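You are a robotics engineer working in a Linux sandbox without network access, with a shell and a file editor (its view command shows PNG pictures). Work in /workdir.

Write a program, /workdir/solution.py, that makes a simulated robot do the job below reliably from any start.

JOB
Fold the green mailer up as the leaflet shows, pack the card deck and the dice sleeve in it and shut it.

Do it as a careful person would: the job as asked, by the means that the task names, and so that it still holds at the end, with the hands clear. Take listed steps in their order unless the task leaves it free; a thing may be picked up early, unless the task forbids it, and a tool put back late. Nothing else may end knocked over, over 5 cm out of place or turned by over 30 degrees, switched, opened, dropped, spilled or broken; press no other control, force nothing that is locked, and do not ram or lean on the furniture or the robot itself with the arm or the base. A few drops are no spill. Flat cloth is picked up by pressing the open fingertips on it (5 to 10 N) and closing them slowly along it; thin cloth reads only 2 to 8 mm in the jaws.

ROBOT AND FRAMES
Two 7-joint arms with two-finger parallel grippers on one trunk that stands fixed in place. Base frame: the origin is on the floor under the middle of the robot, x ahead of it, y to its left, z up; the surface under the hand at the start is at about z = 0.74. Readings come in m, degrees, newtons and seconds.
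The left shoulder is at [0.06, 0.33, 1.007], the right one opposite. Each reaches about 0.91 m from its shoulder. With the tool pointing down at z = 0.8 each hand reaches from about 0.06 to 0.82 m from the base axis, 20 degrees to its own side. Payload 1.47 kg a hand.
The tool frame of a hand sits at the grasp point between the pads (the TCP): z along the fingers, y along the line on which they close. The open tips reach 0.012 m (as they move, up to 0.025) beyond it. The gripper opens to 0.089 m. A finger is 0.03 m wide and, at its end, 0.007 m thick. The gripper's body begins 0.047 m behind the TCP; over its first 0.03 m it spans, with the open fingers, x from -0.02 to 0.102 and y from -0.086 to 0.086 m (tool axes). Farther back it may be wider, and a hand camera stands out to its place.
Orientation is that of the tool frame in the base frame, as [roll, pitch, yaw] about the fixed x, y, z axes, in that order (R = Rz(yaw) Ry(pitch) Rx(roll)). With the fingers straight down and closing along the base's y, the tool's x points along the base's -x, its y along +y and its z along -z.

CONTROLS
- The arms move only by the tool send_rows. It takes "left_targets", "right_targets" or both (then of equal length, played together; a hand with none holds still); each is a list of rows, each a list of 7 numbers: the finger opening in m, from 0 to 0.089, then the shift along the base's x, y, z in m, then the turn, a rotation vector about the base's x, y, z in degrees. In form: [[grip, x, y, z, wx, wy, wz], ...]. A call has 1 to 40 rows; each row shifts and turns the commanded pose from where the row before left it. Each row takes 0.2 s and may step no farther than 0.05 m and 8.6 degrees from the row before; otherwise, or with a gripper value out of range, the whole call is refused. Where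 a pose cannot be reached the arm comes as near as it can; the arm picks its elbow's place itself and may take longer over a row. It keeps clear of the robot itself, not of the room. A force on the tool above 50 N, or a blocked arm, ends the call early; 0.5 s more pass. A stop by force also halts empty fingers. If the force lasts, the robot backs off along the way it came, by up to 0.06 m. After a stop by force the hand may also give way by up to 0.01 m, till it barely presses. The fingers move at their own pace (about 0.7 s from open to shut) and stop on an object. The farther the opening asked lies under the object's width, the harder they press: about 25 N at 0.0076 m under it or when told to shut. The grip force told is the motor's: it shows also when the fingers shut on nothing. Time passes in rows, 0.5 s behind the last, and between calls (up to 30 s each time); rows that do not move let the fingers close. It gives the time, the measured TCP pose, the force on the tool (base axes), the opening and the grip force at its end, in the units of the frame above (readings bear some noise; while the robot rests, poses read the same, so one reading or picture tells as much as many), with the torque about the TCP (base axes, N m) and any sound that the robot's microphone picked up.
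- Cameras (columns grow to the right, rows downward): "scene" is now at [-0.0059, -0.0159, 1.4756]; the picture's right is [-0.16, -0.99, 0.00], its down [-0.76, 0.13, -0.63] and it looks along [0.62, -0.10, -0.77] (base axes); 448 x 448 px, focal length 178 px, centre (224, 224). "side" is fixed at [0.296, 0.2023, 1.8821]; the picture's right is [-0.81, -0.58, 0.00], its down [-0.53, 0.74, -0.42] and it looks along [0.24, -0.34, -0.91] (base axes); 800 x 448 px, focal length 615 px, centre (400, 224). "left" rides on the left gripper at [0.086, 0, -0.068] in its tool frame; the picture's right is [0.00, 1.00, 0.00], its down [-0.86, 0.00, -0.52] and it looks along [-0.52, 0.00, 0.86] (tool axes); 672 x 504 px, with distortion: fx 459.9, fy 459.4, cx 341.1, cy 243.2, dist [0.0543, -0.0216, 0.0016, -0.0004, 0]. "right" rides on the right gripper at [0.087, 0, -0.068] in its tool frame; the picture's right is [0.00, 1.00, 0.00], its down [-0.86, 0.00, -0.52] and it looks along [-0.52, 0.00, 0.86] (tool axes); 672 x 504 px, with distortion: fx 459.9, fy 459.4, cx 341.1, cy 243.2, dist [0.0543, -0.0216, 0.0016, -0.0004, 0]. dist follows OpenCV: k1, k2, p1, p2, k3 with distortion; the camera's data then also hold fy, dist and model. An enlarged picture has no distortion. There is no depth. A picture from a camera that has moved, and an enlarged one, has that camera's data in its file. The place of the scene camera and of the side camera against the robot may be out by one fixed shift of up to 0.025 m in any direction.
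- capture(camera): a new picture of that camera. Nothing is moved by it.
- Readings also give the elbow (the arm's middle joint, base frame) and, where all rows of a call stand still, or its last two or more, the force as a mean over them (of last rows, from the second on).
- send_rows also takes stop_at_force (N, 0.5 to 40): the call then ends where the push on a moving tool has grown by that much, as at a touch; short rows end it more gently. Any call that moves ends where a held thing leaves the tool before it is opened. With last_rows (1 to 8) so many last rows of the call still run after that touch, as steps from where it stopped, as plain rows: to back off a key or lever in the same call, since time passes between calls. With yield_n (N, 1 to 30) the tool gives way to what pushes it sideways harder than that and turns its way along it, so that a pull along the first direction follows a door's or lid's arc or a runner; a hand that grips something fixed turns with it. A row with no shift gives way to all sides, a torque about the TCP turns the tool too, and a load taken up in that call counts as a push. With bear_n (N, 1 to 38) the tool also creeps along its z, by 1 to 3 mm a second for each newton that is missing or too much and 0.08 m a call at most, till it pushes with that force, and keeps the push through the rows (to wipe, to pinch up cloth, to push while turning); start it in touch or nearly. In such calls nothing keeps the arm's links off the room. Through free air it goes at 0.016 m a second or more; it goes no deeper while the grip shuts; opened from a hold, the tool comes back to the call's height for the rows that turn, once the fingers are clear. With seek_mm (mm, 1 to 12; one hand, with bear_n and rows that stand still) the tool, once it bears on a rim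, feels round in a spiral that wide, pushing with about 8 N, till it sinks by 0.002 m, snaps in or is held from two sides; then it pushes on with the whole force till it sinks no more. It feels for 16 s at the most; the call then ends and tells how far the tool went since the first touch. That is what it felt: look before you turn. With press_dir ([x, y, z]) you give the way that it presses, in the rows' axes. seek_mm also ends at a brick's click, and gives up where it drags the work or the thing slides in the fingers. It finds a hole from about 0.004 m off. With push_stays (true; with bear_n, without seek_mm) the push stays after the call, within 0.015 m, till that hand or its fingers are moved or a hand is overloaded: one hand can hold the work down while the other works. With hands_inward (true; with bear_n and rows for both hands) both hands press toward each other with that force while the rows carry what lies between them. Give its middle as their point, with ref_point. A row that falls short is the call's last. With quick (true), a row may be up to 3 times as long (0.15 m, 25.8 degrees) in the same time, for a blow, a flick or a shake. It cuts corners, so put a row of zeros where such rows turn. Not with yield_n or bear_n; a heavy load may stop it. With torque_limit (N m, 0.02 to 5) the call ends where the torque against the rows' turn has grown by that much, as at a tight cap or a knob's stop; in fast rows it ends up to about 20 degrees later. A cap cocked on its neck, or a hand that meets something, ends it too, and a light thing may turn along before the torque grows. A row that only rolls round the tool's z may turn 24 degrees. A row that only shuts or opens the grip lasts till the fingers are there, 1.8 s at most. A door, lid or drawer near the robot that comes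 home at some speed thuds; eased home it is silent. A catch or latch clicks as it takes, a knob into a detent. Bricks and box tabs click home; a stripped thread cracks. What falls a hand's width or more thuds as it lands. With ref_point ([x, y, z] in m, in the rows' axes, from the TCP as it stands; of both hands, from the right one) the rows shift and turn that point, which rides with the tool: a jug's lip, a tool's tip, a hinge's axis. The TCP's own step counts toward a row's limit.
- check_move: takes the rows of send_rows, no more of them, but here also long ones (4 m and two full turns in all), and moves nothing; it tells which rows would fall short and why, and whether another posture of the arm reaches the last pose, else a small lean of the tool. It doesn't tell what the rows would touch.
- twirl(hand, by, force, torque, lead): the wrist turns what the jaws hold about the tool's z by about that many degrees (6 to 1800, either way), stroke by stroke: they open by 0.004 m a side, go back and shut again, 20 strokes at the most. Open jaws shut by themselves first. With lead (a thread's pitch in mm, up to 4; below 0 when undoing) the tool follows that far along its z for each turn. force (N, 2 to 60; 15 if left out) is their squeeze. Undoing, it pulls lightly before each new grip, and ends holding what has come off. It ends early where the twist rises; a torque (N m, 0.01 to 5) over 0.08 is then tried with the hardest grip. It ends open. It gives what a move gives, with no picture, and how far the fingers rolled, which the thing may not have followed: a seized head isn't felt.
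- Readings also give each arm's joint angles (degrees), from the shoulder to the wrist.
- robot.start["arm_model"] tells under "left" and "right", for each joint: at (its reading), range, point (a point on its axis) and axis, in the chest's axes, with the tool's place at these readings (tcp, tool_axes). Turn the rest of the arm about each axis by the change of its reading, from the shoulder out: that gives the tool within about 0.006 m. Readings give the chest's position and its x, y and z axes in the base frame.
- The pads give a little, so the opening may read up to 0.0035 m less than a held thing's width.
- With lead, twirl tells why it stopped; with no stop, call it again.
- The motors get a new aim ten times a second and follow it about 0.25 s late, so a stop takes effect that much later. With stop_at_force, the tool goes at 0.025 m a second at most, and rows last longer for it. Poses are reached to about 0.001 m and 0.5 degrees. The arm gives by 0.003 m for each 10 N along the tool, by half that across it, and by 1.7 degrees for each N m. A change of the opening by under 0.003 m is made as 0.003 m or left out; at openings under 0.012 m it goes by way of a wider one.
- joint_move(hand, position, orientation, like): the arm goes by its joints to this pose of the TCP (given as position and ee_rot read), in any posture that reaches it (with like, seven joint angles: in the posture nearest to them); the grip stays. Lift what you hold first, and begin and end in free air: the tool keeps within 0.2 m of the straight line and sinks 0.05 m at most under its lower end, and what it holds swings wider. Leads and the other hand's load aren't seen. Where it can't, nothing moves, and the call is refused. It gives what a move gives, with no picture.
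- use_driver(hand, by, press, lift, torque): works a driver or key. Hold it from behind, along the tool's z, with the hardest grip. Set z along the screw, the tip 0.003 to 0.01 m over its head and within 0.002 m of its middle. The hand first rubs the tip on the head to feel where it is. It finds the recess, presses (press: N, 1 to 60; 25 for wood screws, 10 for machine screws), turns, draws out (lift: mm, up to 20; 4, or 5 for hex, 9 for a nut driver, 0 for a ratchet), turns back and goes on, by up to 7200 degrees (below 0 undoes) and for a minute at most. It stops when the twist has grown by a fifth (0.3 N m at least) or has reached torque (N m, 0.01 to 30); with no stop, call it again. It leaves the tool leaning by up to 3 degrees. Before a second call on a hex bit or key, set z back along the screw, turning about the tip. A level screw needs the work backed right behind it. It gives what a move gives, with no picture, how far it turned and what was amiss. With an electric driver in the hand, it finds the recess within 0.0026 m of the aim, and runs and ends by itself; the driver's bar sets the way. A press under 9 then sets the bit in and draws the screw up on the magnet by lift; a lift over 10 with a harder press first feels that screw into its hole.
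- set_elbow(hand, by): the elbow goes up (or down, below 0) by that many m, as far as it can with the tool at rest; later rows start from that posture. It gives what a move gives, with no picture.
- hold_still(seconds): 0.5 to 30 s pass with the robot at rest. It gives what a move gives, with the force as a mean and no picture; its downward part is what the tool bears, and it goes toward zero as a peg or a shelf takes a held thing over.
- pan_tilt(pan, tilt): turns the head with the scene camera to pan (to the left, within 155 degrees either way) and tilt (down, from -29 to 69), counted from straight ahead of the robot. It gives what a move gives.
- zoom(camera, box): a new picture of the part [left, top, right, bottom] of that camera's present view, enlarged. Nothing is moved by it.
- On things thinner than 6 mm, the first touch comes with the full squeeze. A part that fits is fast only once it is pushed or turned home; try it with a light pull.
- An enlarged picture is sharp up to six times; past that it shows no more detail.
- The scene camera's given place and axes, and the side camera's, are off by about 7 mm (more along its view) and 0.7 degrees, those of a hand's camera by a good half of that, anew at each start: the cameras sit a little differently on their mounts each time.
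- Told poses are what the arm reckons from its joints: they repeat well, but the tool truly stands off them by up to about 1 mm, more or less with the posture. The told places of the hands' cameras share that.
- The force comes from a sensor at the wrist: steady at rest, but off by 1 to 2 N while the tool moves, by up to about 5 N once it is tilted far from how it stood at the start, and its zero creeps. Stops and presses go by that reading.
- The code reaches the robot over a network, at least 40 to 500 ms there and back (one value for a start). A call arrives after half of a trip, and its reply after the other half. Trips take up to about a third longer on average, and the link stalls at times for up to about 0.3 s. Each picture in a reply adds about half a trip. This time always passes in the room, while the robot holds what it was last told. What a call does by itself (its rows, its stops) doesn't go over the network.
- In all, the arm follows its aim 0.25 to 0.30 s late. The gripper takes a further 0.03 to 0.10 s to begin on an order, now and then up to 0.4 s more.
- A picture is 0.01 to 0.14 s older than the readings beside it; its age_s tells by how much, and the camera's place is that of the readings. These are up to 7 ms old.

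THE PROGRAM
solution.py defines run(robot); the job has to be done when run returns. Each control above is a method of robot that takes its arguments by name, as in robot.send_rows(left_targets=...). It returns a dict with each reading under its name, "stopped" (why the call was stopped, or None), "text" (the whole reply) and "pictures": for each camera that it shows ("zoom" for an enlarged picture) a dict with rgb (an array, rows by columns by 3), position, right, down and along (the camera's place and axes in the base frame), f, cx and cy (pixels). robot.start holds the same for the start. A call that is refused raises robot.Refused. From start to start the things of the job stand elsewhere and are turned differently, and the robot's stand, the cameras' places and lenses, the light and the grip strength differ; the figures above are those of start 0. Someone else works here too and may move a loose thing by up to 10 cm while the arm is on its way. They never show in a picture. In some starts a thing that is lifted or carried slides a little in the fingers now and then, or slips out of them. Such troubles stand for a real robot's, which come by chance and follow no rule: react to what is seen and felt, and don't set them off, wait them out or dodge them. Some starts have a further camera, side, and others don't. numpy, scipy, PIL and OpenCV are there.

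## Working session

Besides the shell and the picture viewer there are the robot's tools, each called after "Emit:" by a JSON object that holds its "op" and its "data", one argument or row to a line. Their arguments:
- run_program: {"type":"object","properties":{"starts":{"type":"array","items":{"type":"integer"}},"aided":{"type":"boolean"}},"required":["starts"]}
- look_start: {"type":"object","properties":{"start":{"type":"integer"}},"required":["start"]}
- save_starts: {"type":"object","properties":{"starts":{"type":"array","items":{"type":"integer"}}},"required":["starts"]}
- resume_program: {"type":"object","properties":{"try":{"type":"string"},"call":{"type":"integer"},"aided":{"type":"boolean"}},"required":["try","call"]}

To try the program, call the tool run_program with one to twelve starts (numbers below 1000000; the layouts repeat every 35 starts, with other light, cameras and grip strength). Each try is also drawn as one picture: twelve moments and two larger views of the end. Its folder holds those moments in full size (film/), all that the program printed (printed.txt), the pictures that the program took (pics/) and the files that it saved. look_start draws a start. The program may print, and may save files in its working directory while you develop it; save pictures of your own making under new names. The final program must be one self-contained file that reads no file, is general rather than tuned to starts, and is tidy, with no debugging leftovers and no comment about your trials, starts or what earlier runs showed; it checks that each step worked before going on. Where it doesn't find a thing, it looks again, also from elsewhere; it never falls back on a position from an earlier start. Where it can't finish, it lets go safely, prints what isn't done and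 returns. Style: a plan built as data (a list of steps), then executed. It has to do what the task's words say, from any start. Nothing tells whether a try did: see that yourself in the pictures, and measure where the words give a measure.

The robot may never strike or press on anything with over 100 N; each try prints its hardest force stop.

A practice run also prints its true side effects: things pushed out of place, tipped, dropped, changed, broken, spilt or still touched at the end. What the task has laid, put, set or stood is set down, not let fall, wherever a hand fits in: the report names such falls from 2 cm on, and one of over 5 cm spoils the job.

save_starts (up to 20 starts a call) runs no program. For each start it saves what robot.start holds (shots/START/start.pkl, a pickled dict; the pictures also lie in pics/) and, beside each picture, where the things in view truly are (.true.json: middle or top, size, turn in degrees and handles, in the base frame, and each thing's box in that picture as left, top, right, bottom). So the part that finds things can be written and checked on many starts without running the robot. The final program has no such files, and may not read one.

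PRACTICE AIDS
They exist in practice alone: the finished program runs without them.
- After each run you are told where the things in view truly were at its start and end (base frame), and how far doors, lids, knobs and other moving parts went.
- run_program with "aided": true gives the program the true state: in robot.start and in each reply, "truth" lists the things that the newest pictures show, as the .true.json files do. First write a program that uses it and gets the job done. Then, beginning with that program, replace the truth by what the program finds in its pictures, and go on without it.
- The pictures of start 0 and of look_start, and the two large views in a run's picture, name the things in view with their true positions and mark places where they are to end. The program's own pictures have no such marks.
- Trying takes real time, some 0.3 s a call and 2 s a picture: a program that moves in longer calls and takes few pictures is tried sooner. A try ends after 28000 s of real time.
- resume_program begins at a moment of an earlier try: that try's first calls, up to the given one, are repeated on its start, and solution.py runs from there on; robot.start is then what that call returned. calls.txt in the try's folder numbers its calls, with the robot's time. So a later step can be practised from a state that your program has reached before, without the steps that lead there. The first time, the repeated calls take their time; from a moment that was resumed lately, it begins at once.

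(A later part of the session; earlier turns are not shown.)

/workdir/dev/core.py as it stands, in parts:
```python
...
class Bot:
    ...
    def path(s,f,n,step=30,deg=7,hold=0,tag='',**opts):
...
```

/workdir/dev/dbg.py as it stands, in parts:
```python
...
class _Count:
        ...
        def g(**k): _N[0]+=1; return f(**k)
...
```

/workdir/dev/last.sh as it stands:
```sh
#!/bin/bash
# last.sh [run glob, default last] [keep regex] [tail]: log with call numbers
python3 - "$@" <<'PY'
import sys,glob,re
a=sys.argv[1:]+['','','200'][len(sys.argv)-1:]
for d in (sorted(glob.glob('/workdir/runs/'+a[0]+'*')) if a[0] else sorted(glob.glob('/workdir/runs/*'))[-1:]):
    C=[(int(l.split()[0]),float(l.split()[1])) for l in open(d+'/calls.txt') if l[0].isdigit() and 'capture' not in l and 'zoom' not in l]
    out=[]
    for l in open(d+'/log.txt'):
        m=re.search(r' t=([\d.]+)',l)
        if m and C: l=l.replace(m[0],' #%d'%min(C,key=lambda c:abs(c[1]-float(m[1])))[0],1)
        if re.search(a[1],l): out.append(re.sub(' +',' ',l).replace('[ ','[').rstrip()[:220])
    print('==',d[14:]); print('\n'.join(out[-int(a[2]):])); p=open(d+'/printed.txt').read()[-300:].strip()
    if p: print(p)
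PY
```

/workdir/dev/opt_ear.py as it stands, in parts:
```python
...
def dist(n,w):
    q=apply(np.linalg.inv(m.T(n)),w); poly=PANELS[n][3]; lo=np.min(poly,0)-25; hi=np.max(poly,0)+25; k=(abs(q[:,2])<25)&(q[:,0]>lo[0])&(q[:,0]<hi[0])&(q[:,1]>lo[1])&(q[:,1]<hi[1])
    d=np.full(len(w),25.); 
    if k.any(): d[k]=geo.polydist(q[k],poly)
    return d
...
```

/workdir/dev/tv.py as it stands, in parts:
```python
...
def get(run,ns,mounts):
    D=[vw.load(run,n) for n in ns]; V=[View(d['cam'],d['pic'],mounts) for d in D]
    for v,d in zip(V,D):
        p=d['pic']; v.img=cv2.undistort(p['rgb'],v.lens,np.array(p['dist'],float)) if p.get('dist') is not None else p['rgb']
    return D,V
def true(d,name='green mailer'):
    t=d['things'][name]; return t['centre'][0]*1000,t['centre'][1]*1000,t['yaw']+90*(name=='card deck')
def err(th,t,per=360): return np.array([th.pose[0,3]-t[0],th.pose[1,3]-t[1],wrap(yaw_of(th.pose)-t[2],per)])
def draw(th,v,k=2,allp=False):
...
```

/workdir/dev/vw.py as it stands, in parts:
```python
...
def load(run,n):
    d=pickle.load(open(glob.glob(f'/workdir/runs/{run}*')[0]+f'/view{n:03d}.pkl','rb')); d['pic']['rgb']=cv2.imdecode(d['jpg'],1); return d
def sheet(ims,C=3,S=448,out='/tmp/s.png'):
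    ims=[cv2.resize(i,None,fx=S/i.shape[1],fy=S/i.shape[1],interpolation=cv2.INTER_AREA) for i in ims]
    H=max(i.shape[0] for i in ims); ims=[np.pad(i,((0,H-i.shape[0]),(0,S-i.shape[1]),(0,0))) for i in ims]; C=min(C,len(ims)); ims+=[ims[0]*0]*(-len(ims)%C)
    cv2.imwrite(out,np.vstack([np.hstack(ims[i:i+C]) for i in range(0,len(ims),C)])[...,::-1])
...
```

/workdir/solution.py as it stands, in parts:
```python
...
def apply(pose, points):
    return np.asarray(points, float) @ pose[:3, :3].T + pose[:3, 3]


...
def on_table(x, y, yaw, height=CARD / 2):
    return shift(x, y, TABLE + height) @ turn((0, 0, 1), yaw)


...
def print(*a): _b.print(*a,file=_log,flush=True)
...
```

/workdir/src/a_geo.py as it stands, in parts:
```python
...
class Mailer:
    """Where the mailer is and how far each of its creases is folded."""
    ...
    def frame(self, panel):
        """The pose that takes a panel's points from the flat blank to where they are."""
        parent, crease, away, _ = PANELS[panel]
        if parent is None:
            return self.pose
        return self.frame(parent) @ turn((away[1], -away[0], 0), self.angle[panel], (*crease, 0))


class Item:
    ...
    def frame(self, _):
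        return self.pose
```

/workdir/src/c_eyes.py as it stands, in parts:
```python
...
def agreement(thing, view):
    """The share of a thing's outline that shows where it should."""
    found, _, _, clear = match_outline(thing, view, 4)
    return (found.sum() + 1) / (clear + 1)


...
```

```bash
cd /workdir; cat > /tmp/t.py <<'E'
import glob,pickle,numpy as np,sys
sys.path[:0]=['/workdir']
from solution import on_table,apply,wrap
for run in('052_start0','052_start4','052_start13','048_start0','044_start4','044_start6'):
    last=None; o=run+':'
    for f in sorted(glob.glob(f'runs/{run}/view*.pkl')):
        d=pickle.load(open(f,'rb')); T={t['name']:t for t in d['truth'] or []}
        if not all(k in T for k in('green mailer','card deck','dice sleeve')): continue
        b=T['green mailer']; I=np.linalg.inv(on_table(*np.array(b['centre'][:2])*1000,b['yaw']))
        q=np.array([apply(I,np.array(T[k]['centre'])*1000)[:2] for k in('card deck','dice sleeve')])
        if np.abs(q).max()>60: continue
        if last is not None and abs(q[1]-last[1]).max()>10: o+=f'  deck {last[0].round().tolist()}->{q[0].round().tolist()} dice {last[1].round().tolist()}->{q[1].round().tolist()};'
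        last=q
    print(o)
E
python3 /tmp/t.py; cat dev/geo.py | cut -c1-250; dev/last.sh 052_start16 '' 400 | awk '/STEP 10/{n++} n==1' | grep -E 'look|roll_side:10[12]' | grep -v pinch | head -24 | cut -c1-140
```

```text
052_start0:  deck [0.0, 3.0]->[4.0, 2.0] dice [1.0, -12.0]->[-31.0, -13.0];  deck [4.0, 3.0]->[4.0, 2.0] dice [-32.0, -13.0]->[-3.0, -15.0];
052_start4:  deck [-1.0, 3.0]->[4.0, 3.0] dice [1.0, -14.0]->[-31.0, -15.0];  deck [4.0, 2.0]->[5.0, 2.0] dice [-32.0, -16.0]->[-1.0, -14.0];  deck [6.0, 2.0]->[2.0, 1.0] dice [-2.0, -14.0]->[30.0, -14.0];
052_start13:  deck [-1.0, 1.0]->[2.0, 1.0] dice [-1.0, -14.0]->[-32.0, -14.0];  deck [2.0, 1.0]->[3.0, 1.0] dice [-32.0, -14.0]->[-4.0, -13.0];
048_start0:  deck [-0.0, 4.0]->[2.0, 3.0] dice [0.0, -11.0]->[-31.0, -12.0];
044_start4:  deck [-1.0, 4.0]->[3.0, 3.0] dice [2.0, -13.0]->[-31.0, -14.0];
044_start6:  deck [-1.0, 3.0]->[4.0, 2.0] dice [1.0, -14.0]->[-31.0, -15.0];
import numpy as np, math, cv2
def tipz(g): return 55*math.sqrt(1-((g/2-9)/55)**2)-30.6
def boxv(x,y,z): return np.array([[a,b,c] for a in x for b in y for c in z],float)
def link(p,q,w,x):
    p=np.array(p,float);q=np.array(q,float);d=(q-p)/np.linalg.norm(q-p);n=np.array([-d[1],d[0]])
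    return np.array([[a,*(e+n*b)] for a in(-x,x) for b in(-w,w) for e in(p-d*w*.7,q+d*w*.7)])
def parts(g):
    g=max(g,1.5); zt=tipz(g); P={}; h=g/2
    phi=math.atan2(zt-60.4+91,h+26-35); el=np.array([35,-91])+50*np.array([math.cos(phi-0.47),math.sin(phi-0.47)])
    for s in(-1,1):
        m=np.array([1,s,1]); n='+' if s>0 else '-'
        P['pad'+n]=boxv((-15.5,15.5),(h,h+6.5),(zt-40,zt))*m
        P['bak'+n]=boxv((-10,10),(h+6.5,h+12.5),(zt-42,zt-8))*m
        P['knu'+n]=link((h+11,zt-45),(h+26,zt-60),7,15)*m
        P['ink'+n]=link((h+11,zt-45),(20,-76),6,15)*m
        P['out'+n]=link((h+26,zt-60),el,6,7)*m
        P['ouu'+n]=link((35,-91),el,6,7)*m
    b=boxv((-1,1),(-1,1),(-125,-47)); b[:,0]*=np.where(b[:,2]>-60,20,36); b[:,1]*=50; P['body']=b
    P['wri']=boxv((-36,36),(-36,36),(-290,-125)); P['cam']=boxv((78,104),(-14,14),(-94,-66)); P['sbx']=boxv((-55,-31),(-17,17),(-118,-78))
    P['stk']=np.array([[x+a,b,z+a] for x,z in((36,-120),(85,-85)) for a in(-4,4) for b in(-4,4)],float)
    return P
_c={}
def samples(g):
    g=round(g)
    if g not in _c:
        pts=[];lab=[]
        for n,V in parts(g).items():
            V=V.reshape(2,2,2,3); k=[max(2,int(np.linalg.norm(d)/(3 if n[:3] in('pad','bak') else 5 if n[:3]!='wri' else 10))+1) for d in(V[1,0,0]-V[0,0,0],V[0,1,0]-V[0,0,0],V[0,0,1]-V[0,0,0])]
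            A,B,C=np.meshgrid(*[np.linspace(0,1,i) for i in k],indexing='ij'); on=(A%1==0)|(B%1==0)|(C%1==0); A,B,C=A[on],B[on],C[on]
            p=sum(((A if i else 1-A)*(B if j else 1-B)*(C if l else 1-C))[:,None]*V[i,j,l] for i in(0,1) for j in(0,1) for l in(0,1))
            pts.append(p);lab+=[n]*len(p)
        _c[g]=(np.vstack(pts),np.array(lab))
    return _c[g]
def polydist(P,poly):
    poly=np.array(poly,float); a=poly; b=np.roll(poly,-1,0); e=b-a; q=P[:,None,:2]-a
    t=np.clip((q*e).sum(-1)/((e*e).sum(-1)+1e-9),0,1); d=np.linalg.norm(q-t[...,None]*e,axis=-1).min(1)
    cr=((a[:,1]>P[:,None,1])!=(b[:,1]>P[:,None,1]))&(P[:,None,0]<a[:,0]+e[:,0]*(P[:,None,1]-a[:,1])/np.where(e[:,1]==0,1e-9,e[:,1]))
    d[cr.sum(1)%2==1]=0; return np.hypot(d,P[:,2])-0.75
def draw(items,eye,at,size=(500,420),f=1.25):
    "items: (points Nx3, colour, convex?) orthographic painter"
    w=np.array(eye,float);w/=np.linalg.norm(w);r=np.cross([0,0,1] if abs(w[2])<.99 else [0,1,0],w);r/=np.linalg.norm(r);u=np.cross(w,r)
    W,H=size; img=np.full((H,W,3),235,np.uint8); zb=np.full((H,W),-1e9); Y,X=np.mgrid[:H,:W]
    for V,col in items:
        q=np.stack([(V-at)@r*f+W/2,H/2-(V-at)@u*f,(V-at)@w],1); n=np.zeros(3)
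        for i in range(len(q)): n+=np.cross(q[i]-q[0],q[(i+1)%len(q)]-q[0])
        m=np.zeros((H,W),np.uint8); pl=[np.round(q[:,:2]*16).astype(np.int32)]; cv2.fillPoly(m,pl,1,shift=4); cv2.polylines(m,pl,True,2,shift=4); y,x=np.nonzero(m)
        z=np.clip(q[0,2]-(n[0]*(x-q[0,0])+n[1]*(y-q[0,1]))/n[2],q[:,2].min(),q[:,2].max()) if abs(n[2])>1e-6 else np.full(len(x),q[:,2].mean())
        ok=z>zb[y,x]; y,x=y[ok],x[ok]; zb[y,x]=z[ok]; sh=.6+.4*abs(n[2])/(np.linalg.norm(n*[1,1,1/f])*f+1e-9); img[y,x]=np.where((m[y,x]==2)[:,None],np.array(col)*.35,np.array(col)*min(sh,1))
    return img
FACES=[(0,1,3,2),(4,5,7,6),(0,1,5,4),(2,3,7,6),(0,2,6,4),(1,3,7,5)]
 look roll_side:985 v48 q=0.90 err=0.1,0.2,-0.2 fr=89/88 ba=91/90
 look roll_side:987 v50 q=0.91 err=0.2,0.7,-0.4 fr=94/88 ba=91/90
roll_side:1010 #347 |l e=0,0,2 F=1,0,3 g=0.0 dbox=-0,-1,0,0 rL=104 iL=11
roll_side:1011 #348 |l e=0,0,1 F=0,0,1 g=0.0 dbox=-0,-1,0,0 iL=4 rL=79 oL=87
roll_side:1012 #349 |l e=0,0,1 F=0,0,0 g=63.6 dbox=-0,-1,0,0 rL=87 iL=5 oL=78
roll_side:1013 #350 |l e=0,0,1 F=1,0,1 g=51.6 dbox=-0,-1,0,0 rL=93 iL=9 oL=82
roll_side:1015 #351 |l e=0,0,1 F=0,0,0 g=43.6 dbox=-0,-1,0,0 iL=8 oL=87
roll_side:1015 #352 |l e=0,0,1 F=0,0,0 g=43.6 dbox=-0,-1,0,0 rL=97 iL=8
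roll_side:1015 #353 |l e=0,0,1 F=0,-1,1 g=40.8 dbox=-0,0,0,0 rL=104 iL=17
roll_side:1015 #354 |l e=0,0,1 F=0,0,1 g=30.8 dbox=-0,-1,0,0 rL=104 iL=37
roll_side:1015 #355 |l e=0,0,1 F=1,0,2 g=21.6 dbox=-0,-1,0,0 rL=104 iL=54
roll_side:1017 #357 |l e=1,1,0 F=1,2,-1 g=7.6 dbox=-0,-1,2,0 rL=86 iL=93
roll_side:1018 #358 |l e=0,0,0 F=1,0,-1 g=6.8 dbox=1,0,4,0 !! heard: click, click
roll_side:1023 #360 |l e=2,-1,9 F=-5,2,16 g=6.4 dbox=1,-2,0,-1
roll_side:1023 #361 |l e=2,-1,14 F=-8,2,26 g=6.8 dbox=1,-2,0,-1
roll_side:1023 #362 |l e=3,0,17 F=-12,3,35 g=6.8 dbox=2,-2,0,-1
roll_side:1023 #363 |l e=3,-1,19 F=-10,2,33 g=6.8 dbox=2,-2,0,-1 rL=97 iL=84
roll_side:1023 #364 |l e=4,-1,19 F=-8,4,35 g=6.4 dbox=2,-2,0,-1 rL=97 iL=84
relieve<roll_side:1024 #365 |l e=-1,0,1 F=-1,1,0 g=6.4 dbox=1,-1,1,-1 rL=97 iL=84
roll_side:1025 #366 |l e=0,0,0 F=1,0,0 g=20.4 dbox=-0,-1,0,0 rL=97 iL=84
roll_side:1027 #367 |l e=0,0,-1 F=0,0,0 g=20.4 dbox=-0,-1,0,0 rL=97 iL=84
 look v52 q=0.90 err=0.1,-0.0,-0.5 fr=90/89 ba=91/90 oL=93/90
```

```bash
cd /workdir; cat > /tmp/fz.py <<'E'
import mujoco,numpy as np
from scipy.spatial.transform import Rotation as R
print(mujoco.__version__)
m=mujoco.MjModel.from_xml_string('<mujoco><worldbody><body><freejoint/><geom type="box" size=".0295 .0455 .0095"/></body><body><freejoint/><geom type="box" size=".052 .013 .011"/></body></worldbody></mujoco>'); d=mujoco.MjData(m); g=np.random.default_rng(0)
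for yaw,off in((0,-.017),(0,0),(10,-.017),(20,-.015),(45,0),(90,0),(80,0)):
  o=f'yaw {yaw} off {off}:'
  for tilt in(1e-7,1e-6,1e-5,1e-4,1e-3):
    bad=0;N=30000;ex=None
    for i in range(N):
        B=R.from_rotvec([*g.normal(0,3e-3,2),g.normal(-1.57,.02)]); Q=B*R.from_rotvec([0,0,np.radians(yaw+g.normal(0,1))])*R.from_rotvec([*g.normal(0,tilt,2),0])
        d.qpos[:3]=0; d.qpos[3:7]=np.roll(B.as_quat(),1); d.qpos[7:10]=B.apply([g.normal(0,.002),off+g.normal(0,.002),.0205-g.uniform(1e-6,5e-5)]); d.qpos[10:]=np.roll(Q.as_quat(),1)
        mujoco.mj_kinematics(m,d); mujoco.mj_collision(m,d)
        if d.ncon and (d.contact.dist.min()<-.001 or abs(d.contact.frame[:,2]).min()<.9): bad+=1; ex=(d.contact.dist.min().round(4),d.contact.frame[0,:3].round(1))
    o+=f' {bad}'+(f' {ex}' if ex and bad<0 else '')
    if ex: E=ex
  print(o,globals().get('E'),flush=True); E=None
E
timeout 500 python3 /tmp/fz.py
```

```text
3.10.0
yaw 0 off -0.017: 0 0 0 0 0 None
yaw 0 off 0: 0 0 0 0 0 None
yaw 10 off -0.017: 0 0 0 0 0 None
yaw 20 off -0.015: 0 0 0 0 0 None
yaw 45 off 0: 0 0 0 0 0 None
yaw 90 off 0: 0 0 0 0 0 None
yaw 80 off 0: 0 0 0 0 0 None
```

```bash
cd /workdir; cat > /tmp/fz.py <<'E'
import mujoco,numpy as np,time,sys
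from scipy.spatial.transform import Rotation as R
g=np.random.default_rng(int(sys.argv[1]))
def run(yaw,off,margin,secs,deckyaw=0):
    m=mujoco.MjModel.from_xml_string(f'''<mujoco><option timestep=".002" cone="elliptic" impratio="10" integrator="implicitfast"/><default><geom friction=".4" solref=".005 1" solimp=".95 .99 .001" margin="{margin}"/></default><worldbody>
<body><joint type="slide" axis="0 0 1" stiffness="5000" damping="30"/><joint type="slide" axis="1 0 0" stiffness="5000" damping="30"/><joint axis="1 0 0" stiffness="20" damping=".1"/><joint axis="0 1 0" stiffness="20" damping=".1"/><geom type="box" size=".09 .053 .004" pos="0 0 -.004" mass=".2"/></body>
<body><freejoint/><geom type="box" size=".0295 .0455 .0095" mass=".09"/></body><body><freejoint/><geom type="box" size=".052 .013 .011" mass=".025"/></body></worldbody></mujoco>'''); d=mujoco.MjData(m); n=k=0; t0=time.time(); ex=None
    while time.time()-t0<secs:
        mujoco.mj_resetData(m,d); d.qpos[4:7]=0,0,.0096; d.qpos[7:11]=np.roll(R.from_rotvec([0,0,g.normal(0,.01)]).as_quat(),1); d.qpos[11:14]=g.normal(0,.002),off,.0302; d.qpos[14:]=np.roll(R.from_rotvec([0,0,np.radians(yaw+g.normal(0,1))]).as_quat(),1)
        mujoco.mj_step(m,d,300); p=d.qpos[11:13].copy(); a=10**g.uniform(-3,-.3)
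        for i in range(100): d.qfrc_applied[:4]=g.normal(0,a,4)*[1,.5,.03,.03]; mujoco.mj_step(m,d,50)
        n+=10
        if np.abs(d.qpos[11:13]-p).max()>.008: k+=1; ex=((d.qpos[11:13]-p)*1000).round(),(d.qpos[4:6]*1000).round()
    print(yaw,off,margin,f'{k} kicks in {n} s',ex,flush=True)
for a in eval(sys.argv[2]): run(*a)
E
(timeout 280 python3 /tmp/fz.py 1 '[(0,-.017,0,100),(90,0,0,100)]' & timeout 280 python3 /tmp/fz.py 2 '[(0,-.017,.0005,100),(0,-.017,.002,100)]'; wait)
```

```text
0 -0.017 0.0005 0 kicks in 17580 s None
0 -0.017 0 0 kicks in 17640 s None
90 0 0 0 kicks in 18060 s None
0 -0.017 0.002 0 kicks in 17320 s None
```

```bash
cd /workdir; python3 - <<'E'
s=open('/tmp/fz.py').read()
v=lambda a,b,c:' '.join(f'{x*a} {y*b} {z*c}' for x in(-1,1) for y in(-1,1) for z in(-1,1))
s=s.replace('<worldbody>\n',f'<asset><mesh name="a" vertex="{v(.0295,.0455,.0095)}"/><mesh name="b" vertex="{v(.052,.013,.011)}"/></asset><worldbody>\n').replace('type="box" size=".0295 .0455 .0095"','type="mesh" mesh="a"').replace('type="box" size=".052 .013 .011"','type="mesh" mesh="b"')
open('/tmp/fz2.py','w').write(s)
s=open('/tmp/fz.py').read().replace('impratio="10"','impratio="10" noslip_iterations="3"').replace('friction=".4"','friction=".4 .005 .0001" condim="4"')
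open('/tmp/fz3.py','w').write(s)
E
(timeout 280 python3 /tmp/fz2.py 1 '[(0,-.017,0,50),(90,0,0,50),(0,-.017,.0005,50)]' & timeout 280 python3 /tmp/fz3.py 2 '[(0,-.017,0,70),(0,-.017,.0005,70)]'; wait)
```

```text
0 -0.017 0 0 kicks in 6840 s None
0 -0.017 0 0 kicks in 8030 s None
90 0 0 0 kicks in 7540 s None
0 -0.017 0.0005 0 kicks in 8430 s None
0 -0.017 0.0005 0 kicks in 3430 s None
```

```bash
cd /workdir; dev/last.sh 052_start12 '' 400 | awk '/missed its hold/{n++} n==1' | grep -E 'look|agree|swing' | head -12 | cut -c1-150; cat > /tmp/t.py <<'E'
from tv import *
ims=[]
for run,n in(('052_start12',74),('052_start12',77),('052_start13',40),('052_start15',48)):
    D,V=get(run,[n],{}); V[0].mounts.update(D[0]['mounts']); m=Mailer(D[0]['pose'],D[0]['angle']); print(agreement(m,V[0]),err(m,true(D[0]))); ims.append(draw(m,V[0],1,True))
vw.sheet(ims,2,600)
E
dev/py /tmp/t.py
```

```text
 look v73 q=0.98 err=-0.7,-0.5,0.7 fr=91/90 ba=88/90 tu=52/53 wL=98/99 wR=102/104
swing:388<hold_front<fold_flaps:1271 #565 |l e=0,0,0 F=0,0,0 g=88.8 dbox=13,-2,0,-8 INcard=-2,-0,10,1,0 wL=99 tu=60 wR=104
 agree confirm:723<hold_front<fold_flaps:1271 v74 0.40
 look v76 q=0.92 err=-0.8,0.4,0.6 fr=90/90 ba=88/89 tu=52/53 wL=98/99 wR=102/104
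swing:388<hold_front<put_at<fold_flaps:1270 #577 |l e=0,0,0 F=0,0,0 g=88.8 dbox=12,-1,0,-8 INdice=-0,-16,31,0,0 wL=99 tu=67 wR=103
 agree confirm:723<hold_front<put_at<fold_flaps:1270 v77 0.45
```

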